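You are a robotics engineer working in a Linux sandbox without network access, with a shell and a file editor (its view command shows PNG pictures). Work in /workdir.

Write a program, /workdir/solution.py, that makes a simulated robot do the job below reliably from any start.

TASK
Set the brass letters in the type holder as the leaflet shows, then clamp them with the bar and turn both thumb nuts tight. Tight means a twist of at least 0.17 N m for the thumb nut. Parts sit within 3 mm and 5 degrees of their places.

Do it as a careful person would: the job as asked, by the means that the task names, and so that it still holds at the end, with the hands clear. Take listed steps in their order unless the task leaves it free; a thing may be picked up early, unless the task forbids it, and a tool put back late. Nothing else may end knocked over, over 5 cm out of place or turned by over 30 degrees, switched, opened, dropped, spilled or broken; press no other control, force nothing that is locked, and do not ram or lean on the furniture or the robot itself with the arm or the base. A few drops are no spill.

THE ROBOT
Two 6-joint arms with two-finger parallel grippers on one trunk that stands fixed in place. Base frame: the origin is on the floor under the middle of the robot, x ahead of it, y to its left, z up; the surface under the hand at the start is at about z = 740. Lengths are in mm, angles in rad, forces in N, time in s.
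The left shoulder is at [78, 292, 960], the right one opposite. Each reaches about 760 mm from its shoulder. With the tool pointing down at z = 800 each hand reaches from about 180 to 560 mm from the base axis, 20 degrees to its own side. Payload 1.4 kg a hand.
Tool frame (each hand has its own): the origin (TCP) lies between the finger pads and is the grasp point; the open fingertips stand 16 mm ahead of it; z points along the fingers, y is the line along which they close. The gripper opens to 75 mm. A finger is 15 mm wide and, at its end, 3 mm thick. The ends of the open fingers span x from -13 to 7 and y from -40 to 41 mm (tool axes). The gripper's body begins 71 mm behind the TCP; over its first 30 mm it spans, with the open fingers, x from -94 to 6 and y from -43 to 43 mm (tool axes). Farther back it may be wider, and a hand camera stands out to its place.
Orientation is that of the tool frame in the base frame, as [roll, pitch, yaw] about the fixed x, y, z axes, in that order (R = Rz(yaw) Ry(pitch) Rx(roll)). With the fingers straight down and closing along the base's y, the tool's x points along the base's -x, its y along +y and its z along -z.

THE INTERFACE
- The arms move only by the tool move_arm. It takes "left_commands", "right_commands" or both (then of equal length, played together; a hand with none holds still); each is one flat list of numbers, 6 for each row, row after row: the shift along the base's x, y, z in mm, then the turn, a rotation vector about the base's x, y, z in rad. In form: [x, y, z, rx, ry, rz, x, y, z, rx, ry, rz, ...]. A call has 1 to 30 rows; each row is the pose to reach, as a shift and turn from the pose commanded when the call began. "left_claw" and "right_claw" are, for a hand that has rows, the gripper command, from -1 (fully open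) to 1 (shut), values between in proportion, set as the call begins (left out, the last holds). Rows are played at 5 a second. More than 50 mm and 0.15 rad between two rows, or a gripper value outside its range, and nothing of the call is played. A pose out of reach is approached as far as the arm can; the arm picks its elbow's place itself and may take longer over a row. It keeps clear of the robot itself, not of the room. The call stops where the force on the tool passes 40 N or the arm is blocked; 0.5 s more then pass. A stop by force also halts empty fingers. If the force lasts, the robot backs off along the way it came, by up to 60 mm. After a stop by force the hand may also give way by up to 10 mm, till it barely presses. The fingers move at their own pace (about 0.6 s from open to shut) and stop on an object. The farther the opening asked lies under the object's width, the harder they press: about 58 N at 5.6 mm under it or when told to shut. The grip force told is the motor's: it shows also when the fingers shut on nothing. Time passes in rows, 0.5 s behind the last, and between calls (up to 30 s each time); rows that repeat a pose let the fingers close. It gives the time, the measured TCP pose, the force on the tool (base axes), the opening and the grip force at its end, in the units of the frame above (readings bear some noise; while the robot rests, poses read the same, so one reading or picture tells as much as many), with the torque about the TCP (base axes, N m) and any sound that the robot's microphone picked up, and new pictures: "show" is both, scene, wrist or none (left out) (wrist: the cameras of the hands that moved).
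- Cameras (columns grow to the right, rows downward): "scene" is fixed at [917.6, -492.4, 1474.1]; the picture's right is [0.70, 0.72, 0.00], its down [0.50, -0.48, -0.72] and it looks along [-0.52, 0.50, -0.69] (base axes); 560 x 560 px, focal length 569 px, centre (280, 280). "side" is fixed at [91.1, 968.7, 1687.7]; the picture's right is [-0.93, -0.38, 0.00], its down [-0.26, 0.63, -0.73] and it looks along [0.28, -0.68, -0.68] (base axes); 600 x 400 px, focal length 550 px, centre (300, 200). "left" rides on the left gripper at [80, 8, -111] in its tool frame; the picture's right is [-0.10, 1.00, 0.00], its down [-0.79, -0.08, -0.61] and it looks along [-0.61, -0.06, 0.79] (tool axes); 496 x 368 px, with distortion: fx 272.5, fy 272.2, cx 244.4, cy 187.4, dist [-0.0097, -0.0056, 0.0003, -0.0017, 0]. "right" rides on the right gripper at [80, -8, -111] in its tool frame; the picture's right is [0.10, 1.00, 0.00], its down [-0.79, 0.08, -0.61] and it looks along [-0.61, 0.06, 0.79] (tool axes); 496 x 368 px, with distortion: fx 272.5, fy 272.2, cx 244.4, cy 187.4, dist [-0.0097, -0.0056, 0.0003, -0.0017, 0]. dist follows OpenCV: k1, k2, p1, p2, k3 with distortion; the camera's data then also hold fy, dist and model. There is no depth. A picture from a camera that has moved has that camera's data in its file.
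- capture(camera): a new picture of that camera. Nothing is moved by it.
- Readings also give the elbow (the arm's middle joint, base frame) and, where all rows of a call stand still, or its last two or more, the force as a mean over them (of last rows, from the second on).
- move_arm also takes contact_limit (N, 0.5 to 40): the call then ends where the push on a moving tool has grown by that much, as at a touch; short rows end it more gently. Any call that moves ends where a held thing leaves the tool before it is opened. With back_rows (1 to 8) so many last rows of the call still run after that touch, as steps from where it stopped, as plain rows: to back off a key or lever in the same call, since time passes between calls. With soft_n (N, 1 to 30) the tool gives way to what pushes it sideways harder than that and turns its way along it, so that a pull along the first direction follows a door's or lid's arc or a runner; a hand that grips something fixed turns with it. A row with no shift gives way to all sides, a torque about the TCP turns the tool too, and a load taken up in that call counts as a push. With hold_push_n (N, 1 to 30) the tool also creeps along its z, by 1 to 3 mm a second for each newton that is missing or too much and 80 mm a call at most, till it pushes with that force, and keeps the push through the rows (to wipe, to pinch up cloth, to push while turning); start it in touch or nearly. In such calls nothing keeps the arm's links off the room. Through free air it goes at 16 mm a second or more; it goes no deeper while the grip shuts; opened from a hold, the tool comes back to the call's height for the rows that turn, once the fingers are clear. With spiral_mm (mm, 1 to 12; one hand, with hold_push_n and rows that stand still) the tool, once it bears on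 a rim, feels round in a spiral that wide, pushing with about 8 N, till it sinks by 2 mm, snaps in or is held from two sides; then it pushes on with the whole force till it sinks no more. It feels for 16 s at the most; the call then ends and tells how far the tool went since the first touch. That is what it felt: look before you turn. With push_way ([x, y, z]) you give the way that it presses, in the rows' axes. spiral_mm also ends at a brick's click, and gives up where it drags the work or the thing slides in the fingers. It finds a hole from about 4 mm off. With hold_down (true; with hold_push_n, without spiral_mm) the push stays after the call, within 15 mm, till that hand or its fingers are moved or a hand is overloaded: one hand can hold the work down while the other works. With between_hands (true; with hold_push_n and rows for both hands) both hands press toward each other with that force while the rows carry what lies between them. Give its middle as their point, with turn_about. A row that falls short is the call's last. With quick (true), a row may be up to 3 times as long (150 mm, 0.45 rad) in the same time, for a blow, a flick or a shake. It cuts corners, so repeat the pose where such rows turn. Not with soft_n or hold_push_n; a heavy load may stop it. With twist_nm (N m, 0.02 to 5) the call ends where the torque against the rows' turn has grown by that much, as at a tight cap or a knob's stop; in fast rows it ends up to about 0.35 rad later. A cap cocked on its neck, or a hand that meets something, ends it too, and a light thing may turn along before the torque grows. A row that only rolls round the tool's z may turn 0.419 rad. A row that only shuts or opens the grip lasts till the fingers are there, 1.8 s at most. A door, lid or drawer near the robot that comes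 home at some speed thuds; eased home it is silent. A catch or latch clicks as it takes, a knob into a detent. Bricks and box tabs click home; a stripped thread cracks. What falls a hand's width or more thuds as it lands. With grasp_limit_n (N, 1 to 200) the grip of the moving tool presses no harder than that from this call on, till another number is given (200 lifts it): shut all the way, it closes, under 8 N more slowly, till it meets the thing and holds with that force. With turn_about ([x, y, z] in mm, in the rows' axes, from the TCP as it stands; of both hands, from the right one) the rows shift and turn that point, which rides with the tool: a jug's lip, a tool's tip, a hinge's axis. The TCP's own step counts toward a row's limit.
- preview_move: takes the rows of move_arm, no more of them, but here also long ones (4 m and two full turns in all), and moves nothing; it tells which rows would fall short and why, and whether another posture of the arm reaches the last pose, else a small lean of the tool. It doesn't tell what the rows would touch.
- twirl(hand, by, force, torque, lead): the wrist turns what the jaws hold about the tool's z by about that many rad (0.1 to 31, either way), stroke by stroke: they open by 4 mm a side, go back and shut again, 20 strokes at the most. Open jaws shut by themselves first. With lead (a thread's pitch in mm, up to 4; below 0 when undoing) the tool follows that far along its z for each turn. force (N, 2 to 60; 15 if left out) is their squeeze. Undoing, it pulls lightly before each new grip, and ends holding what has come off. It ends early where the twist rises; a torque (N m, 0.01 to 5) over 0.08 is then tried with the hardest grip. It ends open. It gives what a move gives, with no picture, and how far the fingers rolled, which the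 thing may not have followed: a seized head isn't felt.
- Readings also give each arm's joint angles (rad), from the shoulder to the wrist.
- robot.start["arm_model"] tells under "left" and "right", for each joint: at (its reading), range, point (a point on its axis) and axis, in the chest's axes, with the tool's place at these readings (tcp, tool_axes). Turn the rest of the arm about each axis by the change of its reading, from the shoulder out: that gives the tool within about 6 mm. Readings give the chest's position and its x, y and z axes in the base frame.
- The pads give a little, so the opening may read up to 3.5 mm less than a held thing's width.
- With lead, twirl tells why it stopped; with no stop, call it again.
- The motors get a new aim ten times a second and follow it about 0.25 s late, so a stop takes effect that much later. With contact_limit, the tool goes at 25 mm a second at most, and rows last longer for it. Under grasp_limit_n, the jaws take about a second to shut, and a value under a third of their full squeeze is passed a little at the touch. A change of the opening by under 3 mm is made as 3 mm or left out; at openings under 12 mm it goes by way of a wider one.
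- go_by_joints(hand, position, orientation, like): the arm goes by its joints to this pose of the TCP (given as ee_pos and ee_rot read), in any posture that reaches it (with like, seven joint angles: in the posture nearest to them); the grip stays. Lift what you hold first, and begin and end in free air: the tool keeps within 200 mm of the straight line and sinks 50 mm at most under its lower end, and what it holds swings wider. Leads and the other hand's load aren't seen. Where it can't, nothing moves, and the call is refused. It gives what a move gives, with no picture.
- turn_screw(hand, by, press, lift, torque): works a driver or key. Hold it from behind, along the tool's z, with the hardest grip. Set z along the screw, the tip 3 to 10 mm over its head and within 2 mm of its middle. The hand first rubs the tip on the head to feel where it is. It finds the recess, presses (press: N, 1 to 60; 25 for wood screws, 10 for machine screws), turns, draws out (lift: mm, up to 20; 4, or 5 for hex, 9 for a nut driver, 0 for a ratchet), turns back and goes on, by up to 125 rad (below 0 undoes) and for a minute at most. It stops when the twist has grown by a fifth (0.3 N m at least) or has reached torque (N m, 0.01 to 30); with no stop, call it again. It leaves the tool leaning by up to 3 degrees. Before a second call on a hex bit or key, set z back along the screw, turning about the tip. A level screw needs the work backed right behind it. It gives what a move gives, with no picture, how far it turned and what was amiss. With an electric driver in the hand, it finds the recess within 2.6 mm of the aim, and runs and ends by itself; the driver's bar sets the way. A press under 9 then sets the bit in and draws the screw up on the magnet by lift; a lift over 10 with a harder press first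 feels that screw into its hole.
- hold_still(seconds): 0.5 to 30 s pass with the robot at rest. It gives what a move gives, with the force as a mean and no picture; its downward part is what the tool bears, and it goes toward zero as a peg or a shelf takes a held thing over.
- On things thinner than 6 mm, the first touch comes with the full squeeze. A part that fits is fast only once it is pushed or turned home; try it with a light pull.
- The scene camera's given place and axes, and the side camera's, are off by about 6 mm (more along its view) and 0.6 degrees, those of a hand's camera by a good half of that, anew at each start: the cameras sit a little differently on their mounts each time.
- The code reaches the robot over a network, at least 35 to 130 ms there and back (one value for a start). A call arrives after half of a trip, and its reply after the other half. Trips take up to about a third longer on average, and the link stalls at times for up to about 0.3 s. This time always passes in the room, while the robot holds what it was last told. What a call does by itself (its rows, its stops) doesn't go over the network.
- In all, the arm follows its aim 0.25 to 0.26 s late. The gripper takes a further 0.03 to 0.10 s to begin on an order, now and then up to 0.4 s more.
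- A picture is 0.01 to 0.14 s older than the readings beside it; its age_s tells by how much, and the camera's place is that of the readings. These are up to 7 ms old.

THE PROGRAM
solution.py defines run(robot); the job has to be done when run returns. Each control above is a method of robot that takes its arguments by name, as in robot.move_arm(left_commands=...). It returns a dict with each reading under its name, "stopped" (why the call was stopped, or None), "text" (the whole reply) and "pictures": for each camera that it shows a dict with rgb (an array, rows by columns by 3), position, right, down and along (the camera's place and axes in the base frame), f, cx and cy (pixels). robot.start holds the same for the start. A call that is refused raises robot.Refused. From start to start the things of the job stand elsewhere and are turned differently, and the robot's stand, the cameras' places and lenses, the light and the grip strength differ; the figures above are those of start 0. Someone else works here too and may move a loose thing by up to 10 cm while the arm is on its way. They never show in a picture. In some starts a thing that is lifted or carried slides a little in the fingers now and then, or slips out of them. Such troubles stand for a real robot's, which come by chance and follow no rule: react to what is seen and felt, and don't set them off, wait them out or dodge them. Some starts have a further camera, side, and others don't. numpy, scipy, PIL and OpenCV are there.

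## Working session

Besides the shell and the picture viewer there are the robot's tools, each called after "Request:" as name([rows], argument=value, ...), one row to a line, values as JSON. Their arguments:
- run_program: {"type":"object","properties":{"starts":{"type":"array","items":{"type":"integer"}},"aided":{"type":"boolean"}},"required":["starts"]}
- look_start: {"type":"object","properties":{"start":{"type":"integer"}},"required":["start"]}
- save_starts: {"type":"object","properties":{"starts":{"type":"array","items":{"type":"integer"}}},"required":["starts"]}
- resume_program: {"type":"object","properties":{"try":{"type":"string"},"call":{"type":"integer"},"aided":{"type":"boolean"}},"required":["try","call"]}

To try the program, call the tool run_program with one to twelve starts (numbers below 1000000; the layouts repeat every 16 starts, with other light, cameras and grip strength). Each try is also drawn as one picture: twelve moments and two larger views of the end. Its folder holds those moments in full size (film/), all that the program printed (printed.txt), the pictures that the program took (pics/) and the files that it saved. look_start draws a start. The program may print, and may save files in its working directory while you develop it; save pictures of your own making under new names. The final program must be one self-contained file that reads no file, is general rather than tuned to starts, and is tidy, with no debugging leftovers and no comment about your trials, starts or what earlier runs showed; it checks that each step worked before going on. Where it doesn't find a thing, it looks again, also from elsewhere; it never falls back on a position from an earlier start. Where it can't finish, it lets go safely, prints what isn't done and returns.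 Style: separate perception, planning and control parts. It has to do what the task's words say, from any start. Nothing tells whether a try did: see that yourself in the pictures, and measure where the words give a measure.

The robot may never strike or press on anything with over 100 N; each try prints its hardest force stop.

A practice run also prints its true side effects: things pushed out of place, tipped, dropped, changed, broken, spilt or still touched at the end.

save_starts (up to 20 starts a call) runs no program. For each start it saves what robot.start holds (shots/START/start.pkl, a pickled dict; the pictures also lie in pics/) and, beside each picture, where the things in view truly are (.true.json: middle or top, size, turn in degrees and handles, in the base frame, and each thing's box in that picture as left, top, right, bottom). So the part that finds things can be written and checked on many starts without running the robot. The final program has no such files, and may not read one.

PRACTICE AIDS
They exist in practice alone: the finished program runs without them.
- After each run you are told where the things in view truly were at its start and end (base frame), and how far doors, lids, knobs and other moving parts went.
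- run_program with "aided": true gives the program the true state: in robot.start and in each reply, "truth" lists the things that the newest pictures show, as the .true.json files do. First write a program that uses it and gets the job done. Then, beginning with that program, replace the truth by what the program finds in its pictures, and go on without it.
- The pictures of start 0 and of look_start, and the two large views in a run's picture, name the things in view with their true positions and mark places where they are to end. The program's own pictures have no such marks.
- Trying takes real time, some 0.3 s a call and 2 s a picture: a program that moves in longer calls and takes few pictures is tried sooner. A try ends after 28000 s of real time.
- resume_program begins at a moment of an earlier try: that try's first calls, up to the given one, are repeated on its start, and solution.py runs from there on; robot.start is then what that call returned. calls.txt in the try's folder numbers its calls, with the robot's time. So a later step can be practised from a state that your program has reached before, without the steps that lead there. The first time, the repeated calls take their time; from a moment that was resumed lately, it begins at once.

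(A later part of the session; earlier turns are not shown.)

```bash
cd /workdir && cat src/70_hand.py src/80_skills.py
```

```text
# ======================================================================================
# Control: one arm with soft, sticking joints
# ======================================================================================


class Interrupted(Exception):
    """A step did not go as meant; the job looks at things anew."""


class Hand:
    """Moves one arm along joint paths, making up for its friction, and takes its pictures."""

    STIFFNESS = np.array([80.0, 80, 80, 10, 10, 10])  # N m / rad
    SAG = np.array([0, -0.17, -0.18, 0, 0, 0]) * DEG
    SWAY = np.array([1, 1, -1, 1, 1, 1])

    def __init__(self, robot, side, chain, calibration):
        self.robot, self.side, self.chain, self.calibration = robot, side, chain, calibration
        self.read(robot.start)
        self.aim = chain.tool(self.q)  # the pose last commanded, as far as it is known
        self.aim_known = False
        self.stickiness = np.ones(6)
        self.lash = np.zeros(6)
        self.bias = np.eye(4)  # from the calibrated pose to the one last seen; good nearby only
        self.held, self.hold, self.width = None, np.eye(4), 0.0  # a part, its pose in the tool, its width

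    def read(self, reply):
        get = lambda name: np.array(reply[f"{self.side}_{name}"], float)
        self.q = self.chain.joints(pose(get("ee_pos"), Rotation.from_euler("xyz", get("ee_rot")).as_rotvec()))
        self.opening = float(get("opening"))
        self.reply = reply

    @property
    def tool(self):
        return self.bias @ self.calibration.tool(self.side, self.q, self.lash)

    def joints(self, tool):
        return self.calibration.joints(self.side, inv(self.bias) @ tool)

    def can_take(self, tools):
        return bool((self.chain.slack(self.joints(tools)) > 0.025).all())

    def balls(self, opening=None):
        """The hand and what it holds."""
        balls = hand_points(max(self.opening, opening or 0))
        if self.held is None:
            return balls
        points = carry(self.hold, SHAPES[self.held.kind].points[::5])
        return np.vstack([balls, np.c_[points, np.zeros(len(points))]])

    def friction(self, q):
        """How far each joint trails its command before it moves."""
        usual = np.broadcast_to([0.42, 0.25, 0.85, 0.78, 0.9, 0.7], np.shape(q)).copy()
        usual[..., 1] += 0.112 * abs(self.chain.mechanics(q)[2][..., 1])
        return usual * DEG * self.stickiness

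    def lean(self, q, force=(0, 0, 0), torque=(0, 0, 0)):
        """How far the command must lie from q to bear the load and exert this force and torque."""
        load = WEIGHTS.get(self.held.kind, 0.9) if self.held else 0.0
        wrench = np.r_[(np.asarray(force, float) + load * Z) / 1000, torque]
        return self.SAG + wrench @ self.chain.mechanics(q)[1] / self.STIFFNESS

    def _rows(self, tools):
        rows, last = gap(tools, self.aim), 0 * Z
        for row in rows:  # a turn goes on beyond half a circle without a jump
            last = row[3:] = min(row[3:], row[3:] - 2 * np.pi * unit(row[3:]), key=lambda turn: norm(turn - last))
        return [float(value) for value in rows.ravel()]

    def reaches(self, path):
        """Whether the robot would follow this joint path without meeting itself."""
        some = np.linspace(0, len(path) - 1, min(len(path), 30)).round().astype(int)
        try:
            reply = self.robot.preview_move(**{f"{self.side}_commands": self._rows(self.chain.tool(path[some]))})
        except self.robot.Refused:
            return False
        return "every row is in reach" in reply["text"]

    def play(self, commands, opening=None, **options):
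        """Command these joint angles, one a row."""
        commands = np.clip(commands, self.chain.limits[:, 0] + 0.003, self.chain.limits[:, 1] - 0.003)
        tools, last = [], self.aim
        for tool in self.chain.tool(commands):
            step = gap(tool, last)
            count = int(max(norm(step[:3]) / 48, norm(step[3:]) / 0.145)) + 1
            tools += [nudge(last, step * (k + 1) / count) for k in range(count)]
            last = tool
        if opening is not None:
            options[f"{self.side}_claw"] = float(np.clip(1 - 2 * opening / OPEN, -1, 1))
        for part in np.array_split(np.array(tools), (len(tools) + 29) // 30):
            self.read(self.robot.move_arm(**{f"{self.side}_commands": self._rows(part)}, **options))
            self.aim = part[-1]
            trouble = self.reply["stopped"] or next((text for text in ("out of reach", "short") if text in self.reply["text"]), None)
            if trouble:
                self.aim, self.aim_known = self.chain.tool(self.q + self.SAG), False
                raise Interrupted(f"the {self.side} arm stopped: {trouble}")

    def glide(self, path, opening=None, force=(0, 0, 0), free=True):
        """Follow a joint path, a point a row, leading each joint by its friction."""
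        path = np.asarray(path)
        steps = np.diff(np.vstack([self.q, path]), axis=0)
        ahead = steps + np.vstack([steps[1:], 0 * steps[:1]])
        way = np.clip(ahead / (0.12 * DEG), -1, 1)
        commands = path + self.lean(path[-1], force)
        led = commands + 0.85 * way * self.friction(path)
        self.play([*led, led[-1], led[-1], commands[-1]], opening)
        self.lash = np.where(abs(way[-1]) == 1, way[-1], self.lash)
        if free and self.aim_known and len(path) > 2:
            steady = (abs(way[-3:].sum(0)) == 3) & (abs(steps[-3:].sum(0)) > 1.5 * DEG)
            behind = (path[-1] - self.q) * way[-1] / self.friction(self.q)
            self.stickiness = np.clip(self.stickiness + 0.15 * steady * np.clip(behind, -0.5, 0.5), 0.65, 1.5)

    def shaken(self, q, rows, high=1.55, low=0.7, joints=1.0):
        """Commands that rock the joints about q, ever less, so that friction lets them find it."""
        swing = np.linspace(high, low, rows) * (-1.0) ** (np.arange(rows) // 2)
        return [*(q + swing[:, None] * self.SWAY * joints * self.friction(q)), q]

    def settle(self, q, rows=12, free=True):
        """Come to rest at q, from nearby."""
        self.play(self.shaken(q + self.lean(q), rows))
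        self.lash = np.zeros(6)
        if free:
            error = gap(self.chain.tool(self.q), self.chain.tool(q))
            self.aim = nudge(self.aim, error * (0.25 if self.aim_known else 1.0))

    def find_aim(self):
        """Learn, in free air, which pose the arm is commanded to."""
        while not self.aim_known:
            q = self.q
            self.settle(q, 20)
            self.aim_known = abs(self.q - q).max() < 0.6 * DEG

    def line(self, goals, step=12.0):
        """Joint path of straight moves through true tool poses."""
        start, tools = self.tool, []
        for goal in np.reshape(goals, (-1, 4, 4)):
            whole = gap(goal, start)
            count = int(max(norm(whole[:3]) / step, norm(whole[3:]) * 250 / step)) + 1
            tools.append(nudge(start, np.outer(np.arange(1, count + 1) / count, whole)))
            start = goal
        if not self.can_take(np.concatenate(tools)):
            raise Interrupted(f"the {self.side} arm does not reach that far")
        return self.joints(np.concatenate(tools))

    def go(self, goals, step=12.0, force=(0, 0, 0), free=True):
        self.glide(self.line(goals, step), force=force, free=free)

    def arrive(self, goal, within):
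        """Go to a pose in free air and come to rest close to it."""
        self.go(goal)
        for rows in (8, 14):
            error = gap(goal, self.tool)
            if norm(error[:3]) + 20 * norm(error[3:]) > within:
                self.settle(self.joints(goal), rows)

    def press(self, goal, force, rows=8, high=1.3):
        """Bear on what is in the way at a pose, with a force, shaking off the joints' friction."""
        q = self.line(goal)[-1]
        self.play(self.shaken(q + self.lean(q, force), rows, high))

    def relax(self):
        """Stop bearing on anything."""
        self.play([self.q + self.lean(self.q)] * 2)

    def grip(self, opening, force=200.0, rows=2):
        """Open or shut the fingers while the arm holds still."""
        self.read(self.robot.move_arm(**{f"{self.side}_commands": [0.0] * 6 * rows, "grasp_limit_n": force,
                                         f"{self.side}_claw": float(np.clip(1 - 2 * opening / OPEN, -1, 1))}))

    def picture(self):
        return self.robot.capture(camera=self.side)["pictures"][self.side]


# ======================================================================================
# Control: going about and looking
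# ======================================================================================


class Scout:
    """Moves the hands about the table, one at a time, and looks at things with them."""

    def __init__(self, robot):
        self.robot = robot
        self.world = World(robot.start)
        self.calibration = self.world.calibration
        self.hands = {side: Hand(robot, side, self.world.chains[side], self.calibration) for side in SIDES}
        self.out = set(SIDES)  # hands that are not parked
        self.mishaps = 0

    def travel(self, hand, goals, opening=None):
        """Go to the first of these joint goals that has a clear route. Tells whether one had."""
        if len(goals):
            for side in self.out - {hand.side}:
                self.park(self.hands[side])
            self.out.add(hand.side)
        return self._move(hand, goals, opening)

    def _move(self, hand, goals, opening=None):
        space, balls = self.world.space(), hand.balls(opening)
        for goal in goals[:12]:
            routes = plan_route(self.calibration, hand.side, space, balls, hand.q, goal)
            for path, _ in zip(routes, range(4)):
                if hand.reaches(path):
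                    hand.bias = np.eye(4)
                    hand.glide(path, opening)
                    hand.find_aim()
                    return True
        return False

    def travel_to(self, hand, tool, opening=None):
        goal = self.calibration.joints(hand.side, tool)
        if not (hand.chain.slack(goal) > 0.025 and self.travel(hand, [goal], opening)):
            raise Interrupted(f"the {hand.side} arm finds no way there")

    def park(self, hand):
        outward = np.sign(hand.chain.base[1])
        rests = [pointing_down((290, y * outward, 960), turn * outward) for y, turn in ((420, 0.4), (480, 0.7))]
        if not self._move(hand, hand.chain.joints(np.array(rests)), OPEN):
            raise Interrupted(f"the {hand.side} arm finds no way to its rest")
        self.out.discard(hand.side)

    def look(self, hand, observe=True):
        """Take a picture, and learn from it where the hand, what it holds and the things round it are."""
        view, held = View(hand.picture(), hand.side, hand.opening), hand.held
        covers = self.world.pieces() + (pieces_of(held.kind, hand.tool @ hand.hold) if held else [])
        view.support = self.calibration.locate(view, hand.q, hand.lash, covers)
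        hand.bias = view.tool @ inv(self.calibration.tool(hand.side, hand.q, hand.lash))
        if held:
            held.pose = view.tool @ hand.hold
            view.held = self.world.find_held(view, held)
            if view.held:
                held.pose, hand.hold = view.held.pose, inv(view.tool) @ view.held.pose
            view.hidden |= view.paint(pieces_of(held.kind, held.pose), 4 if view.held else 16)
        if observe:
            self.world.observe(view)
        return view

    def look_at(self, hand, target, distance, sight=-Z, yaw=None, observe=True):
        """Go where the camera sees a point and take a picture; None if this hand cannot."""
        goals = plan_vantage(self.calibration, hand.side, self.world.space(), hand.balls(OPEN), hand.q,
                             np.asarray(target, float), distance, unit(np.asarray(sight, float)), yaw)
        return self.look(hand, observe) if self.travel(hand, goals, OPEN) else None

    def nearest_hands(self, point):
        return sorted(self.hands.values(), key=lambda hand: norm(hand.chain.base - point) - 60 * (hand.side in self.out))

    def peek(self, point, distance, sight=-Z, yaw=None):
        """Look at a point with whichever hand can."""
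        views = (self.look_at(hand, point, distance + more, sight, yaw) for more in (0, 60) for hand in self.nearest_hands(point))
        return next(filter(None, views), None)

    def inspect(self, thing):
        """Have one more close look at a thing whose face is unread: from above, or at one of its ends."""
        thing.looks += 1
        normal = thing.pose[:3, 2] * (1, 1, 0)
        if norm(normal) < 0.5:
            normal = carry(spin(Z, 2.1 * thing.looks), -X) * (thing.looks > 1)
        elif thing.looks % 2 == 0:
            normal = -normal
        self.peek(thing.middle, 170, -normal - 0.9 * Z)

    def survey(self):
        """Calibrate both hands, find the fixtures and go over the trays."""
        for side in SIDES[::-1]:
            self.learn_fingers(self.hands[side], self.find_holder(self.hands[side]))
        self.calibration.anchor()
        for side in SIDES:
            views = self.scan_tray(self.hands[side])
            if side == "right":
                self.world.find_bar(views)
            for view in views[::-1]:
                self.world.observe(view)
            for _ in range(3):
                for thing in [thing for thing in self.world.things if not thing.read]:
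                    if thing in self.world.things and not thing.read and thing.looks < 3:
                        self.inspect(thing)

    def find_holder(self, hand):
        """Find the holder by its red stripe, and calibrate this hand on it."""
        calibration, outward = self.calibration, np.sign(hand.chain.base[1])
        places = [np.array([x, y, TABLE]) for y in (-50, 150, -250) for x in (440, 540, 340)]
        place = self.world.holder[:3, 3] if calibration.known[0] else places.pop(0)
        middle = (STRIPE[0] + STRIPE[1]) / 2
        for attempt in range(14):
            sight = unit(np.array([0.45, -(0.25, 0.1, 0.4)[attempt % 3] * outward, -1]))
            goals = plan_vantage(calibration, hand.side, self.world.space(), hand.balls(), hand.q,
                                 place - (10 + 15 * (attempt % 2)) * X, 370, sight, 0.0)
            stripe = None
            if self.travel(hand, goals):
                view = View(hand.picture(), hand.side, hand.opening)
                calibration.foresee(view, hand.q, hand.lash)
                stripe = find_stripe(view)
            if stripe is None:
                place = places[attempt % len(places)]
                continue
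            ends = view.on_level(stripe[0], TABLE + RAIL)
            yaw = heading(ends[1] - ends[0]) - np.pi / 2
            place = carry(pose(ends.mean(0), yaw * Z), (-middle, 0, -RAIL))
            if stripe[1]:
                if not any(calibration.records.values()):
                    calibration.add_fixture(0, [*place[:2], yaw])
                hint = np.array([[middle, -STRIPE[2], RAIL], [middle, STRIPE[2], RAIL]]), stripe[0]
                if calibration.locate(view, hand.q, hand.lash, hint=hint) > 150:
                    break
        else:
            raise Interrupted("the type holder was not found")
        views = [view]
        for y, distance, sight, yaw in ((0, 300, (0.5, -0.3, -1), 0), (20, 270, (0.2, -0.6, -1), -45),
                                        (0, 220, (0.1, -0.5, -1), -90), (70, 240, (0.5, -0.1, -1), -60),
                                        (60, 220, (0.6, -0.2, -1), 25), (90, 260, (0.3, 0, -1), -10)):
            views.append(self.look_at(hand, carry(self.world.holder, (0, y * outward, RAIL)), distance,
                                      np.multiply(sight, (1, outward, 1)), yaw * outward * DEG, False))
        return [view for view in views if view]

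    def scan_tray(self, hand):
        """Pictures that cover the tray on this hand's side and the table round it."""
        calibration, outward = self.calibration, np.sign(hand.chain.base[1])
        index, views = 1 + SIDES.index(hand.side), []
        aside = lambda points: carry(inv(self.world.holder), points)[..., 1] * outward > HOLDER_HALF[1]
        for x, y, yaw in ((-30, 290, 0), (-100, 290, 20), (40, 290, -20), (-30, 400, 0), (-30, 220, 0)):
            if calibration.known[index]:
                break
            views.append(self.look_at(hand, carry(self.world.holder, (x, y * outward, 0)), 400, -Z, yaw * outward * DEG, False))
            found, share = find_patch([view for view in views if view], is_blue, np.array(FELT_HALF), FELT, 4.0, aside)
            if share > 0.6:
                calibration.add_fixture(index, found)
                views[-1] = self.look(hand, False)
        if not calibration.known[index]:
            raise Interrupted(f"the {hand.side} tray was not found")
        for x, y in ((-150, -90), (-150, 90), (-20, 100), (120, 90), (120, -90), (-20, -90)):
            target = carry(calibration.fixture(index), (x, y * outward, 20))
            views.append(self.look_at(hand, target, 270, -Z, 0.0, False))
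        return [view for view in views if view]

    def learn_fingers(self, hand, views):
        """The fingers stay dark while the background changes: fit the camera to their outline."""
        blend = copy(views[0])
        blend.rgb = np.percentile([view.rgb for view in views], 75, axis=0).astype(np.float32)
        return self.calibration.fit_fingers(blend)
```

```bash
cd /workdir && cat src/85_work.py src/90_job.py; cat dev/rec.py e4.py dev/lib.py lg.sh vw.py build.sh
```

```text
# ======================================================================================
# Control: handling the parts
# ======================================================================================


class Worker(Scout):
    """Takes parts up and sets them down. A held part is not among the world's things."""

    def pick(self, move):
        hand, thing, kind = self.hands[move.side], move.thing, move.thing.kind
        planned = thing.pose
        thing.barred.append((move.side, move.grasp))
        self.travel_to(hand, standoff(planned @ move.grasp), move.width + move.play)
        view = self.look(hand, thing.read)
        change = gap(thing.pose, planned)
        if thing not in self.world.things or thing.kind != kind or norm(change[:3]) > 9 or norm(change[3:]) > 12 * DEG:
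            thing.barred.pop()
            raise Interrupted(f"the {kind} is not as it was")
        place = self.world.pinpoint(view, thing)
        goal = place @ move.grasp
        if self.world.space([thing]).room(thing.pose @ move.grasp, move.width + move.play) < -1.5:
            raise Interrupted(f"something is in the way at the {kind}")
        above = nudge(goal, 0.55 * gap(standoff(goal), goal))
        if not hand.reaches(hand.line([above, goal])):
            raise Interrupted(f"the {move.side} arm cannot get at the {kind}")
        hand.arrive(above, 3.0)
        hand.go(goal, 7.0)
        if norm(gap(goal, hand.tool)[:3]) > 2.5:
            hand.press(goal, 0 * Z, 6)
        offset = gap(inv(hand.tool) @ place, inv(move.grasp)) * (1, 0, 1, 0, 1, 0)
        hand.grip(0)
        if not thing.read:
            thing.looks = 0
        if not (-3.5 < hand.opening - move.width < 1.5 if thing.read else hand.opening > 6):
            raise Interrupted(f"the {move.side} hand did not get hold of the {kind}")
        hand.held, hand.hold, hand.width = thing, nudge(inv(move.grasp), offset), hand.opening + 0.8
        self.world.things.remove(thing)
        thing.barred = []
        hand.go(standoff(hand.tool))

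    def let_go(self, hand):
        thing = hand.held
        thing.pose, hand.held = hand.tool @ hand.hold, None
        thing.grain, thing.views, thing.looks = 9.0, [], 0
        self.world.things.append(thing)
        hand.relax()
        hand.grip(hand.width + 9)
        hand.go(standoff(hand.tool))

    def bring(self, hand, target):
        """Carry the held part over a pose, and see how it sits in the fingers."""
        self.travel_to(hand, standoff(target @ inv(hand.hold)))
        return self.look(hand)

    def put(self, hand, target):
        """Set the held part down on a level top."""
        thing = hand.held
        self.bring(hand, target)
        goal = target @ inv(hand.hold)
        if self.world.space().room(goal, hand.width + 9) < -1.5 or self.world.crowded(target, thing.kind):
            raise Interrupted("the place to put it down is not free")
        hand.go(shifted(goal, 8 * Z))
        hand.go(shifted(goal, (-2.5 if thing.read else -6.0) * Z), 4.0, free=False)
        self.let_go(hand)
        thing.pose = self.world.settled(thing)
        self.look(hand)

    def seat(self, hand, goal, last):
        """Set the held block in its slot, one edge of its foot first, and slide it up to its neighbour.

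        The last block of a row has no room to spare, so it goes down along its neighbour's side.
        """
        world, kind, depth = self.world, hand.held.kind, RAIL - FLOOR
        axes, outward = world.holder[:3, :3], np.sign(carry(inv(world.holder), goal[:3, 3])[0])
        at = lambda *offset: in_slot(world, goal, *offset) @ inv(hand.hold)
        inside = lambda: gap(hand.tool @ hand.hold, goal)[2] < 0.6 * depth
        y, away, along = (0.0, 3, axes @ (0, -2.5, 0)) if last else (4.5, 0, 0 * Z)
        self.bring(hand, in_slot(world, goal, 2, 5, 0, SLOT_TILT, away))
        for x in (2.5, 1.5, 3.5):
            hand.arrive(at(x, 5, depth + 8, SLOT_TILT, away), 1.5)
            self.look(hand, False)
            if last:
                hand.go(at(x, 0, depth + 6, SLOT_TILT, away), 3.0, 1.6 * along, False)
                hand.press(at(x, 0, depth + 6, SLOT_TILT, away), along)
            hand.go(at(x, y, depth - 1.5, SLOT_TILT, away), 3.0, along, False)
            hand.go([at(-2, y, depth - 2.5, SLOT_TILT, away), at(-1.5, y, 0.5, 2, away / 2)], 2.5,
                    along + axes @ (-0.5, 0, -0.5), False)
            for push in (0.5, 1.5):
                if not inside():
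                    hand.press(at(-1, y, 0.5, 2, away / 2), along + axes @ (-push, 0, -1), 12, 1.55)
            if inside():
                break
            hand.relax()
            hand.go(shifted(hand.tool, 8 * Z), 4.0, free=False)
        else:
            raise Interrupted(f"the {kind} does not go into its slot")
        hand.go(at(0, -1, 1), 3.0, axes @ (0, -3, 0), False)
        hand.press(at(0, 0, 0), axes @ (1.5 * outward, -3, -2))
        self.let_go(hand)

    def recover(self):
        """After a mishap: get clear of things, put down what is still held, and see where it went."""
        for hand in [self.hands[side] for side in self.out]:
            if hand.held:
                hand.grip(0, rows=4)
                if hand.opening < max(hand.width - 9, 6):
                    self.world.lost, hand.held = carry(hand.tool, hand.hold[:3, 3]), None
            if not hand.held:
                hand.grip(min(max(hand.opening, hand.width) + 9, OPEN))
            if hand.tool[2, 3] < CRUISE:
                hand.go(standoff(hand.tool))
            hand.find_aim()
            self.look(hand)
            if hand.held:
                targets = plan_aside(self.world, hand.side, hand.held, hand.hold, hand.width)
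                self.put(hand, targets[self.mishaps % len(targets)])


# ======================================================================================
# The job
# ======================================================================================


class Job(Worker):
    """Decides from the state of the table what to do next, till all is done."""

    PARTS = 19  # sixteen blocks, the bar and two nuts
    PATIENCE = 60  # steps that may pass without progress

    def __init__(self, robot):
        super().__init__(robot)
        self.places = [slot_places(*row) for row in ROWS]
        self.rows = [[] for _ in ROWS]  # the blocks that stand in their places
        self.proofed = False
        self.spots, self.searched = [], 0

    def loose(self, kind):
        return [thing for thing in self.world.things if thing.kind == kind and thing.read and not thing.done]

    def make(self, move):
        self.pick(move)
        self.put(self.hands[move.side], move.target)

    def clear(self, thing):
        """Take one step toward having a part read and standing free."""
        if not thing.read and thing.looks < 3:
            return self.inspect(thing)
        move = plan_away(self.world, thing)
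        if move:
            return self.make(move)
        self.make_room(thing)

    def make_room(self, thing):
        """Move away a neighbour that keeps the fingers from a part."""
        thing.barred = []
        others = [other for other in self.world.things if other is not thing and not other.done
                  and other.kind not in ("bar", *SPARES) and norm(other.middle - thing.middle) < 70]
        for other in sorted(others, key=lambda other: norm(other.middle - thing.middle)):
            if not other.read and other.looks < 3:
                return self.inspect(other)
            move = plan_away(self.world, other)
            if move:
                return self.make(move)
        self.inspect(thing)

    def search(self):
        """Look at the next stretch of the table, beginning where a part last went missing."""
        if self.world.lost is not None or not self.spots:
            centre = self.world.holder[:3, 3] if self.world.lost is None else self.world.lost
            self.spots, self.searched, self.world.lost = plan_search(self.world, centre), 0, None
        self.searched += 1
        self.peek(self.spots.pop(0), 280)

    def seek(self):
        """Take one step toward finding a part that is needed and not known."""
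        things = sorted(self.world.things, key=lambda thing: thing.looks)
        unread = [thing for thing in things if not thing.read]
        unsure = [thing for thing in things if thing.kind in WIDTHS and not thing.sure and thing.looks < 2]
        if unread and unread[0].looks < 3:
            self.inspect(unread[0])
        elif len(things) < self.PARTS and (self.world.lost is not None or self.searched < 6):
            self.search()
        elif unread:
            self.clear(unread[self.mishaps % len(unread)])
        elif unsure:
            self.inspect(unsure[0])
        else:
            self.search()

    def set_letter(self, row, places):
        letter, place = places[len(row)]
        blocks = self.loose(letter)
        strays = [thing for thing in self.world.things if not thing.done and self.world.on_holder(thing)]
        moves = [plan_letter(self.world, block, place) for block in blocks if not strays or strays == [block]]
        move = min(filter(None, moves), key=lambda move: move.cost, default=None)
        if move and move.last:
            self.pick(move)
            self.seat(self.hands[move.side], move.target, len(row) == len(places) - 1)
            if self.confirm(self.hands[move.side], letter, move.target):
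                move.thing.pose, move.thing.done, move.thing.looks = move.target, True, 0
                row.append(move.thing)
            else:
                self.proofread()
        elif move:
            self.make(move)
        elif strays:
            self.clear(strays[self.mishaps % len(strays)])
        elif blocks:
            self.make_room(blocks[0])
        else:
            self.seek()

    def confirm(self, hand, letter, place):
        """Whether a letter stands at its place, as seen from where the hand is or else from above."""
        if self.world.stands(self.look(hand, False), letter, place):
            return True
        view = self.peek(carry(place, TYPE_HEIGHT * Z), 170)
        return bool(view and self.world.stands(view, letter, place))

    def proofread(self):
        """Read both rows anew. From a letter that is not as it should be, the rest of its row counts as loose."""
        view = self.peek(carry(self.world.holder, TYPE_HEIGHT * Z), 200)
        for row in self.rows:
            for count, block in enumerate(row):
                if not (view and self.world.stands(view, block.kind, block.pose)
                        or self.confirm(self.nearest_hands(block.middle)[0], block.kind, block.pose)):
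                    for other in row[count:]:
                        other.done = False
                    del row[count:]
                    break

    def advance(self):
        """Do the next thing that needs doing. Tells whether all is done."""
        if any(block not in self.world.things for row in self.rows for block in row):
            self.proofread()
            self.world.things += [block for row in self.rows for block in row if block not in self.world.things]
        for row, places in zip(self.rows, self.places):
            if len(row) < len(places):
                self.proofed = False
                self.set_letter(row, places)
                return False
        if not self.proofed:
            self.proofread()
            self.proofed = True
            return False
        return True

    def progress(self):
        return sum(thing.done for thing in self.world.things)

    def run(self):
        self.survey()
        self.work()

    def work(self):
        best, idle, upset = 0, 0, False
        while idle < self.PATIENCE:
            try:
                if upset:
                    self.recover()
                upset = False
                if self.advance():
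                    return True
            except (Interrupted, self.robot.Refused) as trouble:
                print(f"Trying again: {trouble}.")
                upset, self.mishaps = True, self.mishaps + 1
            idle = 0 if self.progress() > best else idle + 1
            best = max(best, self.progress())
        return False


# ---- dev only
import pickle,time,traceback
np.set_printoptions(precision=1,suppress=True,linewidth=190)
REC=[];TAG=[''];W=[];STATES={};VERBOSE=[False]
class Proxy:
    def __init__(s,robot,n=0):s.r=robot;s.start=robot.start;s.Refused=robot.Refused;s.n=n;s.clock=robot.start.get('clock',0)
    def __getattr__(s,name):
        def call(**k):
            s.n+=1
            try:r=getattr(s.r,name)(**k)
            except s.Refused as e:print('     REFUSED',name,e);raise
            s.clock=r.get('clock',s.clock)
            if name=='preview_move' and 'every row is in reach' not in r['text']:print('     preview:',r['text'][:60],'...',r['text'][r['text'].find('('):][:90])
            if r.get('stopped'):print('     STOPPED',r['stopped'])
            return r
        return call
_pic=Hand.picture
def _picture(self):
    p=_pic(self);REC.append(dict(side=self.side,pic={k:v for k,v in p.items() if k!='rgb'},png=cv2.imencode('.png',p['rgb'])[1],q=self.q.copy(),lash=self.lash.copy(),opening=self.opening,tag=TAG[0],t=self.reply['clock'],
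      held=self.held and (self.held.kind,self.hold.copy()),things=[(t.kind,t.pose.copy(),t.read,t.done,t.grain) for t in W[0].world.things] if W else []));return p
Hand.picture=_picture
_loc=Calibration.locate
def _locate(self,view,*a,**k):
    n=_loc(self,view,*a,**k);REC[-1].update(camera=view.camera,tool=view.tool,n=n,x=self.x.copy());return n
Calibration.locate=_locate
_init=Scout.__init__
def _i(self,robot):
    _init(self,robot);W[:]=[self]
Scout.__init__=_i
def clock():return W[0].robot.clock
GOAL=[None]
def where(hand):
    A=W[0].world.holder[:3,:3];g=gap(hand.tool@hand.hold,GOAL[0]);return '%s %s F%s'%(g[:3]@A,g[3:]@A/DEG,np.array(hand.reply[hand.side+'_force']))
def _trace(cls,name):
    f=getattr(cls,name)
    def g(self,*a,**k):
        r=f(self,*a,**k)
        if GOAL[0] is not None and self.held:print('       %-7s'%name,where(self))
        return r
    setattr(cls,name,g)
_trace(Hand,'go');_trace(Hand,'press')
_look=Scout.look
def _l(self,hand,*a,**k):
    h0=hand.hold;t0=hand.tool;v=_look(self,hand,*a,**k)
    if VERBOSE[0]:
        s='     look #%d %s t%.0f n%d jump %s'%(len(REC)-1,hand.side[0],clock(),v.support,gap(hand.tool,t0)[:3])
        if hand.held:s+=' held '+('%s f%.2f o%.2f'%(gap(hand.hold,h0)*[1,1,1,57,57,57],v.held.face,v.held.outline) if v.held else 'UNSEEN')
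        print(s)
    return v
Scout.look=_l
def name(t):return '%s%s(%d,%d,%d%s)'%(t.kind,'!' if t.sure else '' if t.read else '?',*t.middle.round(),'' if t.upright else ' t%.0f'%(np.arccos(np.clip(t.pose[2,2],-1,1))/DEG))
def things():return ' '.join(name(t) for t in W[0].world.things if not t.done)
def _log(cls,fn,text,goal=None):
    f=getattr(cls,fn)
    def g(self,*a,**k):
        print('  %s %s  [t%.0f c%d]'%(fn,text(self,*a,**k),clock(),self.robot.n))
        if goal:GOAL[0]=goal(self,*a,**k)
        try:return f(self,*a,**k)
        finally:
            if goal:GOAL[0]=None
    setattr(cls,fn,g)
_log(Worker,'pick',lambda s,m:'%s %s w%.0f cost %.1f %s'%(name(m.thing),m.side,m.width,m.cost,'last' if m.last else ''))
_log(Worker,'put',lambda s,h,t:'%s tilt %.0f'%(t[:3,3],np.arccos(np.clip(t[2,2],-1,1))/DEG))
_log(Worker,'seat',lambda s,h,g,l:h.held.kind,lambda s,h,g,l:g)
_log(Scout,'inspect',lambda s,t:name(t))
for fn in ('recover','proofread','search'):_log(Job,fn,lambda s:things() if fn=='search' else '')
_log(Job,'make_room',lambda s,t:name(t))
_st=World.stands
def _stands(self,view,kind,place):
    r=_st(self,view,kind,place);_,l,f=read_face(view,place,6,(kind,),[0],view.hidden)[0];fit=fit_part(view,kind,f,LEVEL,(view.hidden,1+view.hidden),(2,2,2))
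    g=gap(fit.pose,place);print('     stands',kind,r,'%.2f'%fit.face,(g[:3]@self.holder[:3,:3])[:2],'%.1f'%(g[5]/DEG));return r
World.stands=_stands
def pack(w):
    T=list(w.world.things);tp=lambda t:{k:v for k,v in t.__dict__.items() if k!='views'}
    return pickle.dumps(dict(cal={k:v for k,v in w.calibration.__dict__.items() if k!='chains'},things=[tp(t) for t in T],
      job={k:v for k,v in w.__dict__.items() if k not in('robot','world','calibration','hands','rows')},rows=[[T.index(b) for b in r if b in T] for r in w.rows],
      hands={s:{k:v for k,v in h.__dict__.items() if k not in('robot','chain','calibration','reply','held')} for s,h in w.hands.items()}))
def restore(robot,path,call):
    D=pickle.load(open('/workdir/runs/'+path+'/rec.pkl','rb'));S=pickle.loads(D['states'][call])
    p=Proxy(robot,call);p.start=D['start'];w=Job(p);w.calibration.__dict__.update(S['cal'])
    w.world.things=[Thing(**t) for t in S['things']];w.__dict__.update({k:v for k,v in S['job'].items() if k!='places'});w.rows=[[w.world.things[i] for i in r] for r in S['rows']]
    for s,h in w.hands.items():h.__dict__.update(S['hands'][s])
    return w
_adv=Job.advance
def _advance(self):
    STATES[self.robot.n]=pack(self);TAG[0]='work';VERBOSE[0]=True
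    if len(STATES)==1:print('survey done t%.0f'%clock(),self.calibration.x[60:]);print(things())
    return _adv(self)
Job.advance=_advance
def dump(w):
    cal={k:v for k,v in w.calibration.__dict__.items() if k!='chains'};STATES[w.robot.n]=pack(w)
    pickle.dump(dict(start=dict(w.robot.start),rec=REC,cal=cal,states=STATES),open('rec.pkl','wb'))
    print('END t%.0f call %d mishaps %d rows'%(clock(),w.robot.n,w.mishaps),[''.join(b.kind for b in r) for r in w.rows],things())
def run(robot):
    w=Job(Proxy(robot))
    try:w.run()
    except Exception:traceback.print_exc()
    finally:dump(w)
import glob,pickle,sys,time
import numpy as np
np.set_printoptions(precision=2,suppress=True,linewidth=190)
for f in sorted(glob.glob('/workdir/src/[1-8]*.py')): exec(compile(open(f).read(),f,'exec'))
sys.path.insert(0,'/workdir')
from mont import mont
def reading(r,side): return pose(r[side+'_ee_pos'],Rotation.from_euler('xyz',r[side+'_ee_rot']).as_rotvec())
def canvas(v,S=2): return cv2.resize(np.clip(v.rgb[:,:,::-1],0,255).astype(np.uint8),None,fx=S,fy=S,interpolation=cv2.INTER_CUBIC)
def dots(im,px,S=2,col=(0,255,0)):
    for p in np.round((px+.5)*S-.5).astype(int):
        if 0<=p[0]<im.shape[1] and 0<=p[1]<im.shape[0]: im[p[1],p[0]]=col
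    return im
def edgeof(im,mask,S=2,col=(255,0,255)):
    m=cv2.resize(mask.astype(np.uint8),None,fx=S,fy=S,interpolation=cv2.INTER_NEAREST);im[cv2.dilate(m,None)!=m]=col;return im
def loadrec(path):
    D=pickle.load(open(path+'/rec.pkl','rb'));return D
def mkview(r):
    return View(dict(r['pic'],rgb=cv2.imdecode(r['png'],1)),r['side'],r['opening'])
from truth import truth
GOOD=['runs/015_start0','runs/015_start15','runs/015_start5','runs/015_start2','runs/015_start11','runs/014_start13']
def dataset(path):
    """views with their located cameras, truth (my frame), world"""
    D=loadrec(path);w=World(D['start']);w.calibration.__dict__.update({k:v for k,v in D['cal'].items() if k!='chains'});cal=w.calibration
    V=[]
    # relocate with the final calibration
    saved=cal.records;x=cal.x.copy();cov=cal.cov.copy();cal.solve=lambda:None
    for r in D['rec']:
        cal.records={s:[0]*20 for s in SIDES}
        v=mkview(r);v.support=cal.locate(v,r['q'],r['lash']);v.tag=r['tag'];v.raw=cv2.imdecode(r['png'],1);V.append(v)
    T=truth(int(path.split('start')[1])%16);H=[t for t in T if 'holder' in t['name']][0]
    M=w.holder@pose((-H['centre'][0],-H['centre'][1],-740));out=[]
    for t in T:
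        if 'letter' in t['name']:
            out.append(dict(letter=t['name'].split()[1].upper(),centre=carry(M,t['centre']),tilt=t['tilt'],yaw=(t['yaw']+90)*DEG+heading(M[:3,0]),foot=t['foot_top_z'][0]))
    return w,V,out
def quickset(path):
    D=loadrec(path);S=pickle.load(open(path+'/ds.pkl','rb'));w=World(D['start']);w.calibration.__dict__.update({k:v for k,v in D['cal'].items() if k!='chains'});V=[]
    for r,(c,t,n,tag) in zip(D['rec'],S['views']):
        v=mkview(r);w.calibration.foresee(v,r['q'],r['lash']);v.camera,v.tool,v.support,v.tag=c,t,n,tag;V.append(v)
    return w,V,S['T']
def crop(v,p,draws=(),S=3,R=40):
    im=canvas(v,S)
    for px,col in draws:dots(im,px,S,col)
    c=(v.project(p)+.5)*S-.5
    return np.ascontiguousarray(cv2.getRectSubPix(im,(2*R*S,2*R*S),tuple(map(float,np.round(c)+.5)))[::-1,::-1])
def replay(run):
    D=loadrec(run);w=World(D['start']);w.calibration.__dict__.update({k:v for k,v in D['cal'].items() if k!='chains'});return D['rec'],w
def recview(w,r,things=True):
    v=mkview(r);w.calibration.foresee(v,r['q'],r['lash']);v.camera,v.tool,v.support=r['camera'],r['tool'],r['n']
    if things:w.things=[Thing(k,p,rd,g,done=dn) for k,p,rd,dn,g in r['things']]
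    if r['held']:v.hidden|=v.paint(pieces_of(r['held'][0],v.tool@r['held'][1]),6)
    return v
#!/bin/bash
# compact log: lg.sh run_dir
grep -v "^       " runs/$1/printed.txt | awk '!/look #/' | sed -E 's/^  (recover|search) .*\[/  \1 [/; s/ cost [0-9.]+//; s/  \[t([0-9]+) c([0-9]+)\]/ @\1/; s/^ +//' | cut -c1-110 | awk '/^stands/&&/True/{next}{printf "%s%s", $0, (/^pick/||/^Trying/||/^recover/||/^inspect/)?"; ":"\n"}'
exec(open('dev/lib.py').read())
# vw.py run n[,n..] [cols] [scale] : pictures with known things drawn
run=sys.argv[1];ns=list(map(int,sys.argv[2].split(',')));cols=int(sys.argv[3]) if len(sys.argv)>3 else 3;S=float(sys.argv[4]) if len(sys.argv)>4 else 1
R,w=replay('runs/'+run);ims=[]
for n in ns:
    r=R[n];v=recview(w,r);raw=cv2.imdecode(r['png'],1)[:,:,::-1];im=np.ascontiguousarray(cv2.resize(raw,None,fx=2,fy=2,interpolation=cv2.INTER_CUBIC))
    for t in w.things:
        if t.kind!='bar':dots(im,v.project(carry(t.pose,SHAPES[t.kind].points[::2])),2,(0,255,0) if t.read else (0,0,255))
    if r['held']:dots(im,v.project(carry(v.tool@r['held'][1],SHAPES[r['held'][0]].points[::2])),2,(255,255,0))
    im=im[130:690,200:800] if S>=1 else im
    im=cv2.resize(np.ascontiguousarray(im),None,fx=S*.78,fy=S*.78,interpolation=cv2.INTER_AREA);cv2.putText(im,'#%d %s n%d'%(n,r['side'][0],r['n']),(2,14),0,.5,(0,255,0));ims.append(im)
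while len(ims)%cols:ims.append(0*ims[0])
cv2.imwrite('/tmp/a.png',np.vstack([np.hstack(ims[i:i+cols]) for i in range(0,len(ims),cols)]))
#!/bin/bash
# build.sh [experiment.py]  -> solution.py
cd /workdir; cat src/[1-9]*.py $@ > solution.py; python - <<'P'
import runpy,ast,builtins
g=runpy.run_path('solution.py');t=ast.parse(open('solution.py').read())
stored={n.id for n in ast.walk(t) if isinstance(n,ast.Name) and isinstance(n.ctx,ast.Store)}|{a.arg for a in ast.walk(t) if isinstance(a,ast.arg)}|{n.name for n in ast.walk(t) if isinstance(n,(ast.FunctionDef,ast.ExceptHandler))}
print('built; undefined:',{n.id for n in ast.walk(t) if isinstance(n,ast.Name)}-stored-set(g)-set(dir(builtins)))
P
```

```bash
cd /workdir && ./lg.sh 018_start2 | head -60 | cut -c1-260
```

```text
inspect lump?(471,145,753) @101; inspect lump?(582,425,753) @122; inspect I?(473,143,746 t90) @136; inspect T?(587,426,750 t96) @141; inspect I?(474,144,746 t90) @151; inspect V?(587,426,751 t90) @157; inspect lump?(642,-247,761) @198; inspect nut?(648,-250,75
I?(474,143,746 t90) L!(472,252,763) F!(534,222,763) E(608,221,763) L(574,275,763) E(645,299,763) A(587,427,751
pick I?(474,143,746 t90) left w31  @219; put [367.8  87.4 746.5] tilt 90 @246
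pick O!(383,337,763) left w21  @258; Trying again: the O is not as it was.; recover [t265 c154]; inspect I?(355,80,746 t90) @268; inspect T?(383,341,763 t180) @276; pick O!(383,337,763) left w21  @284; Trying again: the O is not as it was.; recover [t292 c165]
pick O!(353,-42,755) right w18 last @419; seat O @443
pick R!(533,-218,763) right w18 last @466; seat R @485
pick R!(403,222,763) left w18 last @509; seat R @531
stands R None 0.95 [1.1 3.9] -0.6
pick A(587,427,751 t90) left w18 last @559; Trying again: the A is not as it was.; recover [t578 c325]; pick A!(366,289,763) left w21  @580; put [415. 120. 740.] tilt 0 @599
pick A!(413,121,755) left w18 last @614; seat A @630
stands A None 0.93 [1.  1.2] 0.5
pick V(532,-452,755) right w18  @658; put [355. -40. 740.] tilt 0 @680
pick V!(351,-40,755) left w18 last @697; seat V @719
stands V None 0.96 [1.  0.7] -0.4
pick E(608,221,763) left w18 last @753; seat E @774
stands E None 0.97 [1.  1.2] -0.3
pick L!(472,252,763) left w18 last @801; seat L @812
inspect lump?(588,-177,753) @845; inspect T?(588,427,750 t90) @857; pick A(588,427,751 t90) left w18  @868; put [353.7 -96.4 742.7] tilt 15 @896
pick A(355,-95,755) right w18 last @915; seat A @935
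inspect lump?(532,9,769) @959; proofread F!(534,222,763) L!(574,276,763) E(645,299,763) E!(400,182,763) P!(403,288,763) bar(514,-369,759) T!(
stands E None 0.96 [ 0.4 -2.1] 0.0
stands E None 0.95 [ 0.5 -2.1] -0.0
stands L None nan [0. 0.] 0.0
pick A!(552,-2,763) right w18 last @970; put [ 355. -100.  740.] tilt 0 @981
pick T!(468,-217,763) right w18 last @1002; seat T @1015
pick E!(400,182,763) left w18  @1036; put [395. 220. 748.] tilt 0 @1058
pick E!(396,219,763) left w18 last @1072; seat E @1086
pick L!(574,276,763) left w18 last @1108; seat L @1129
stands L None 0.97 [-0.5  0.3] -0.2
proofread F!(534,222,763) E(645,300,763) P!(403,287,763) bar(514,-369,759) nut!(550,-268,753) nut!(649,-249,75
stands R False 0.29 [-2.3  7.1] 1.4
stands R False 0.23 [-2.1  7. ] 1.2
stands R False 0.37 [-2.9  1. ] -0.6
stands A None 0.46 [-5.9  1.7] 1.4
pick E!(552,40,763) left w18 last @1165; put [395. 220. 748.] tilt 0 @1188
pick V!(552,20,763) left w22 last @1207; put [395. 140. 740.] tilt 0 @1226
inspect I?(532,-29,766 t96) @1241; inspect I?(532,-29,766 t96) @1249; proofread F!(534,223,763) E(645,300,763) P!(404,288,763) bar(514,-369,759) nut!(550,-268,753) nut!(649,-249,75
stands A None nan [0. 0.] 0.0
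stands A None nan [0. 0.] 0.0
pick T!(510,-36,763) right w18 last @1268; put [ 415. -240.  748.] tilt 0 @1296
Trying again: the place to put it down is not free.; recover [t1303 c725]; put [ 415. -140.  740.] tilt 0 @1306
Trying again: the place to put it down is not free.; recover [t1310 c730]; put [395. -60. 740.] tilt 0 @1312
Trying again: the place to put it down is not free.; recover [t1315 c735]; put [355.  -0. 740.] tilt 0 @1317
Trying again: the place to put it down is not free.; recover [t1320 c740]; put [415. -40. 740.] tilt 0 @1323
Trying again: the place to put it down is not free.; recover [t1325 c745]; put [355.  -0. 740.] tilt 0 @1327
Trying again: the place to put it down is not free.; recover [t1330 c750]; put [415. -40. 740.] tilt 0 @1332
Trying again: the place to put it down is not free.; recover [t1335 c755]; put [355.  -0. 740.] tilt 0 @1337
Trying again: the place to put it down is not free.; recover [t1340 c760]; put [415. -40. 740.] tilt 0 @1342
Trying again: the place to put it down is not free.; recover [t1344 c765]; put [355.  -0. 740.] tilt 0 @1346
Trying again: the place to put it down is not free.; recover [t1350 c770]; put [415.  20. 740.] tilt 0 @1353
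Trying again: the place to put it down is not free.; recover [t1357 c775]; put [355. -20. 740.] tilt 0 @1359
Trying again: the place to put it down is not free.; recover [t1363 c780]; put [415. -60. 740.] tilt 0 @1365
Trying again: the place to put it down is not free.; recover [t1368 c785]; put [ 415. -140.  740.] tilt 0 @1371
Trying again: the place to put it down is not free.; recover [t1374 c790]; put [415. -60. 740.] tilt 0 @1376
Trying again: the place to put it down is not free.; recover [t1378 c795]; put [355.  -0. 740.] tilt 0 @1380
proofread F!(534,223,763) E(645,300,763) P!(404,288,763) bar(514,-369,759) nut!(550,-268,753) nut!(649,-249,75
stands O None 0.96 [0.8 0.4] -0.2
stands O None 0.97 [0.9 0.3] -0.0
stands A False 0.29 [3.5 8.1] -0.1
stands A False 0.23 [ 6.7 -2.5] -2.8
```

```bash
cd /workdir && ./lg.sh 018_start3 | head -50 | cut -c1-260; ls runs/018_start2 runs/018_start3; du -sh runs; df -h . | tail -1
```

```text
inspect lump?(309,124,753) @106; inspect I?(308,121,750 t96) @118; inspect I?(308,123,750 t96) @124; inspect lump?(251,-439,753) @162; survey done t170 [ 377.8  -14.5   -0.   317.3  275.4   -0.   339.4 -303.9   -0. ]
L!(285,210,763) I?(308,123,750 t96) F!(350,210,763) A!(306,259,763) R!(401,216,763) A!(285,325,763) E!(453,248
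pick O!(427,316,763) left w18 last @170; seat O @189
pick R!(375,-229,763) right w18 last @222; seat R @242
pick R!(241,-442,755) right w18 last @264; seat R @280
pick A!(306,259,763) left w18 last @306; seat A @329
pick V!(181,-247,755) right w18  @353; put [ 355. -260.  748.] tilt 0 @375
pick V!(355,-256,763) right w18 last @387; seat V @403
pick E(378,354,763) left w18 last @426; seat E @447
pick L!(285,210,763) left w18 last @471; seat L @484
pick A!(285,325,763) left w21  @508; put [255.  -0. 740.] tilt 0 @524
pick A!(255,0,755) right w18 last @538; seat A @561
pick T!(181,-296,755) right w19  @585; put [ 355. -260.  748.] tilt 0 @600
pick T!(356,-260,763) right w18 last @612; seat T @623
pick E(546,245,755) left w18 last @652; seat E @675
pick L!(212,227,763) left w18 last @701; seat L @713
inspect lump?(574,184,753) @735; pick I?(308,123,750 t96) right w13  @745; put [ 353.1 -256.7  750.8] tilt 15 @774
pick I!(358,-260,763) right w18 last @790; seat I @802
Trying again: the I does not go into its slot.; recover [t873 c495]; put [255.   0. 740.] tilt 0 @875
Trying again: the right arm finds no way there.; recover [t875 c497]; put [255.   0. 740.] tilt 0 @876
Trying again: the right arm finds no way there.; recover [t876 c499]; put [255.   0. 740.] tilt 0 @878
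Trying again: the right arm finds no way there.; recover [t878 c501]; put [255.   0. 740.] tilt 0 @880
Trying again: the right arm finds no way there.; recover [t880 c503]; put [255.   0. 740.] tilt 0 @882
Trying again: the right arm finds no way there.; recover [t882 c505]; put [255.   0. 740.] tilt 0 @883
Trying again: the right arm finds no way there.; recover [t883 c507]; put [255.   0. 740.] tilt 0 @885
Trying again: the right arm finds no way there.; recover [t885 c509]; put [255.   0. 740.] tilt 0 @887
Trying again: the right arm finds no way there.; recover [t887 c511]; put [255.   0. 740.] tilt 0 @888
Trying again: the right arm finds no way there.; recover [t888 c513]; put [255.   0. 740.] tilt 0 @890
Trying again: the right arm finds no way there.; recover [t890 c515]; put [255.   0. 740.] tilt 0 @892
Trying again: the right arm finds no way there.; recover [t892 c517]; put [255.   0. 740.] tilt 0 @893
Trying again: the right arm finds no way there.; recover [t893 c519]; put [255.   0. 740.] tilt 0 @895
Trying again: the right arm finds no way there.; recover [t895 c521]; put [255.   0. 740.] tilt 0 @897
Trying again: the right arm finds no way there.; recover [t897 c523]; put [255.   0. 740.] tilt 0 @898
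Trying again: the right arm finds no way there.; recover [t898 c525]; put [255.   0. 740.] tilt 0 @900
Trying again: the right arm finds no way there.; recover [t900 c527]; put [255.   0. 740.] tilt 0 @902
Trying again: the right arm finds no way there.; recover [t902 c529]; put [255.   0. 740.] tilt 0 @904
Trying again: the right arm finds no way there.; recover [t904 c531]; put [255.   0. 740.] tilt 0 @905
Trying again: the right arm finds no way there.; recover [t905 c533]; put [255.   0. 740.] tilt 0 @907
Trying again: the right arm finds no way there.; recover [t907 c535]; put [255.   0. 740.] tilt 0 @909
Trying again: the right arm finds no way there.; recover [t909 c537]; put [255.   0. 740.] tilt 0 @910
Trying again: the right arm finds no way there.; recover [t910 c539]; put [255.   0. 740.] tilt 0 @912
Trying again: the right arm finds no way there.; recover [t912 c541]; put [255.   0. 740.] tilt 0 @914
Trying again: the right arm finds no way there.; recover [t914 c543]; put [255.   0. 740.] tilt 0 @916
Trying again: the right arm finds no way there.; recover [t916 c545]; put [255.   0. 740.] tilt 0 @917
Trying again: the right arm finds no way there.; recover [t917 c547]; put [255.   0. 740.] tilt 0 @919
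Trying again: the right arm finds no way there.; recover [t919 c549]; put [255.   0. 740.] tilt 0 @921
Trying again: the right arm finds no way there.; recover [t921 c551]; put [255.   0. 740.] tilt 0 @922
Trying again: the right arm finds no way there.; recover [t922 c553]; put [255.   0. 740.] tilt 0 @924
Trying again: the right arm finds no way there.; recover [t924 c555]; put [255.   0. 740.] tilt 0 @926
Trying again: the right arm finds no way there.; recover [t926 c557]; put [255.   0. 740.] tilt 0 @928
runs/018_start2:
calls.txt
film
film.png
pics
printed.txt
rec.pkl
solution.py

runs/018_start3:
calls.txt
film
film.png
pics
printed.txt
rec.pkl
solution.py
1.1G	runs
/dev/vda        252G  2.6G   79G   4% /
```

```bash
cd /workdir && awk '/seat A  \[t935/,/pick A!\(552/' runs/018_start2/printed.txt | cut -c1-200 | head -40
```

```text
  seat A  [t935 c516]
     look #118 r t939 n122 jump [-0.  -0.8 -0.8] held [-0.5 -0.   0.4  0.2 -0.1  0.1] f0.94 o0.70
       go      [ 2.6  3.5 16. ] [-0.1 -9.7 -0.1] F[-0.8 -0.3 -1.3]
     look #119 r t944 n60 jump [0.1 0.8 0.5] held [ 0.1 -0.1 -0.1  0.1  0.1  0.1] f0.94 o0.78
       go      [2.6 5.4 8.4] [ -0.1 -10.1   0.2] F[ 0.5 -0.3 -1.1]
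       go      [-0.6  5.2 -0. ] [-0.2 -2.2  0.1] F[ 1.   0.6 -1.1]
       go      [-0.5 -2.6  1.3] [-0.2  0.1  0.1] F[-1.1  1.9 -1.7]
       press   [-2.  -2.9 -3.4] [-0.5  0.5 -0.1] F[ 1.   2.8 -1.1]
     look #120 r t959 n117 jump [ 0.3 -1.2 -0.7]
     stands A True 0.96 [-1.   0.1] 0.1
  inspect lump?(532,9,769)  [t959 c530]
     look #121 r t963 n157 jump [-0.  -1.3 -0.3]
  proofread F!(534,222,763) L!(574,276,763) E(645,299,763) E!(400,182,763) P!(403,288,763) bar(514,-369,759) T!(468,-217,763) nut!(550,-268,753) nut!(649,-249,751 t34) R(396,-458,755) I!(354,79,747 t9
     look #122 r t967 n170 jump [-0.1 -0.6 -1.3]
     stands O True 0.93 [0.1 0.1] -0.5
     stands R True 0.97 [-0.1  0.1] -0.2
     stands R True 0.98 [ 0.6 -0.1] -0.1
     stands A True 0.97 [ 0.6 -0.8] 0.7
     stands V True 0.98 [ 0.5 -1.4] -0.5
     stands E None 0.96 [ 0.4 -2.1] 0.0
     look #123 r t967 n170 jump [ 0. -0.  0.]
     stands E None 0.95 [ 0.5 -2.1] -0.0
     look #124 r t970 n160 jump [-0.1  0.3 -0.4]
     stands E True 0.97 [ 0.5 -0.3] 0.2
     stands L None nan [0. 0.] 0.0
     look #125 r t970 n152 jump [ 0. -0. -0.]
     stands L True 0.99 [ 0.6 -0.7] 0.0
     stands A True 0.96 [-0.9 -0.5] 0.3
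  pick A!(552,-2,763) right w18 cost 1.6 last  [t970 c541]
```

```bash
cd /workdir && awk '/seat I  \[t802/,/Trying again/' runs/018_start3/printed.txt | cut -c1-200 | head -50
```

```text
  seat I  [t802 c464]
     look #93 r t808 n132 jump [-0.4  0.2  0.4] held [ 0.4 -0.1  2.5  0.1  4.9  0. ] f0.96 o0.43
       go      [ 3.6 13.7 23.1] [  1.5 -10.2   0.3] F[ 0.9  0.5 -0.6]
     look #94 r t816 n0 jump [ 0.4 -0.2 -0.4] held [-0.6 -0.   1.2  0.1  0.7  0.1] f0.93 o0.23
       go      [ 4.1  3.9 12.7] [ -0.4 -10.4  -0.2] F[0.1 0.4 4. ]
       go      [ 1.9  6.2 11. ] [ 0.4 -3.1  0.1] F[-1.3 -1.7  3.9]
       press   [ 2.1  6.2 11. ] [ 0.1 -3.1 -0. ] F[-0.1 -0.3  3.5]
       press   [ 1.1  7.4 10.9] [ 0.4 -3.   0.1] F[ 0.1 -0.8  4.7]
       go      [ 1.5  4.8 18.3] [ 0.1 -3.  -0.1] F[-1.6 -0.1 -0.7]
       go      [ 1.7  3.5 14.9] [-0.3 -9.9 -0.2] F[-0.3 -0.3 -0.7]
     look #95 r t840 n77 jump [ 0.4 -0.   0.6] held [-0.4 -0.   0.7  0.3  0.1  0. ] f0.92 o0.27
       go      [ 2.9  4.4 12.9] [ -0.  -10.6  -0.2] F[-0.6 -0.3  2.9]
       go      [ 1.6  6.2 10.7] [ 0.1 -3.   0. ] F[-1.5 -1.7  3.9]
       press   [ 1.2  6.8 10.9] [ 0.2 -2.6  0. ] F[0.8 0.9 4.2]
       press   [-0.2  7.6 11. ] [ 0.3 -2.7  0.1] F[0.3 0.3 4.1]
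       go      [ 0.7  6.7 18.9] [ 0.2 -2.9  0.1] F[-0.3 -0.6 -0.8]
       go      [ 3.3  4.6 15.3] [-0.3 -9.9  0. ] F[ 1.5  0.3 -1. ]
     look #96 r t858 n85 jump [-0.8  0.5  0.3] held [-0.6 -0.   1.   0.1  0.5  0.1] f0.93 o0.27
       go      [ 4.2  5.2 12.4] [ -0.4 -10.2  -0.1] F[0.5 0.7 3. ]
       go      [ 1.7  6.9 10.4] [ 0.5 -3.   0.3] F[-0.5 -1.6  2.8]
       press   [ 1.8  7.3 10.4] [ 0.3 -2.7  0.1] F[0.5 1.3 4.5]
       press   [ 1.   7.6 10.3] [ 0.7 -2.8  0.1] F[ 0.2 -0.8  3.5]
       go      [ 1.6  6.4 18.2] [ 0.5 -2.9  0.1] F[-0.9 -0.7 -0.9]
Trying again: the I does not go into its slot.
```

```bash
cd /workdir && python vw.py 018_start2 120,121,122 3 1 && cp /tmp/a.png /tmp/b.png && python vw.py 018_start3 92,93,94 3 1 && python -c "
import cv2,numpy as np
cv2.imwrite('/tmp/a.png',np.vstack([cv2.imread('/tmp/b.png'),cv2.imread('/tmp/a.png')]))"
```

```text
(no output)
```

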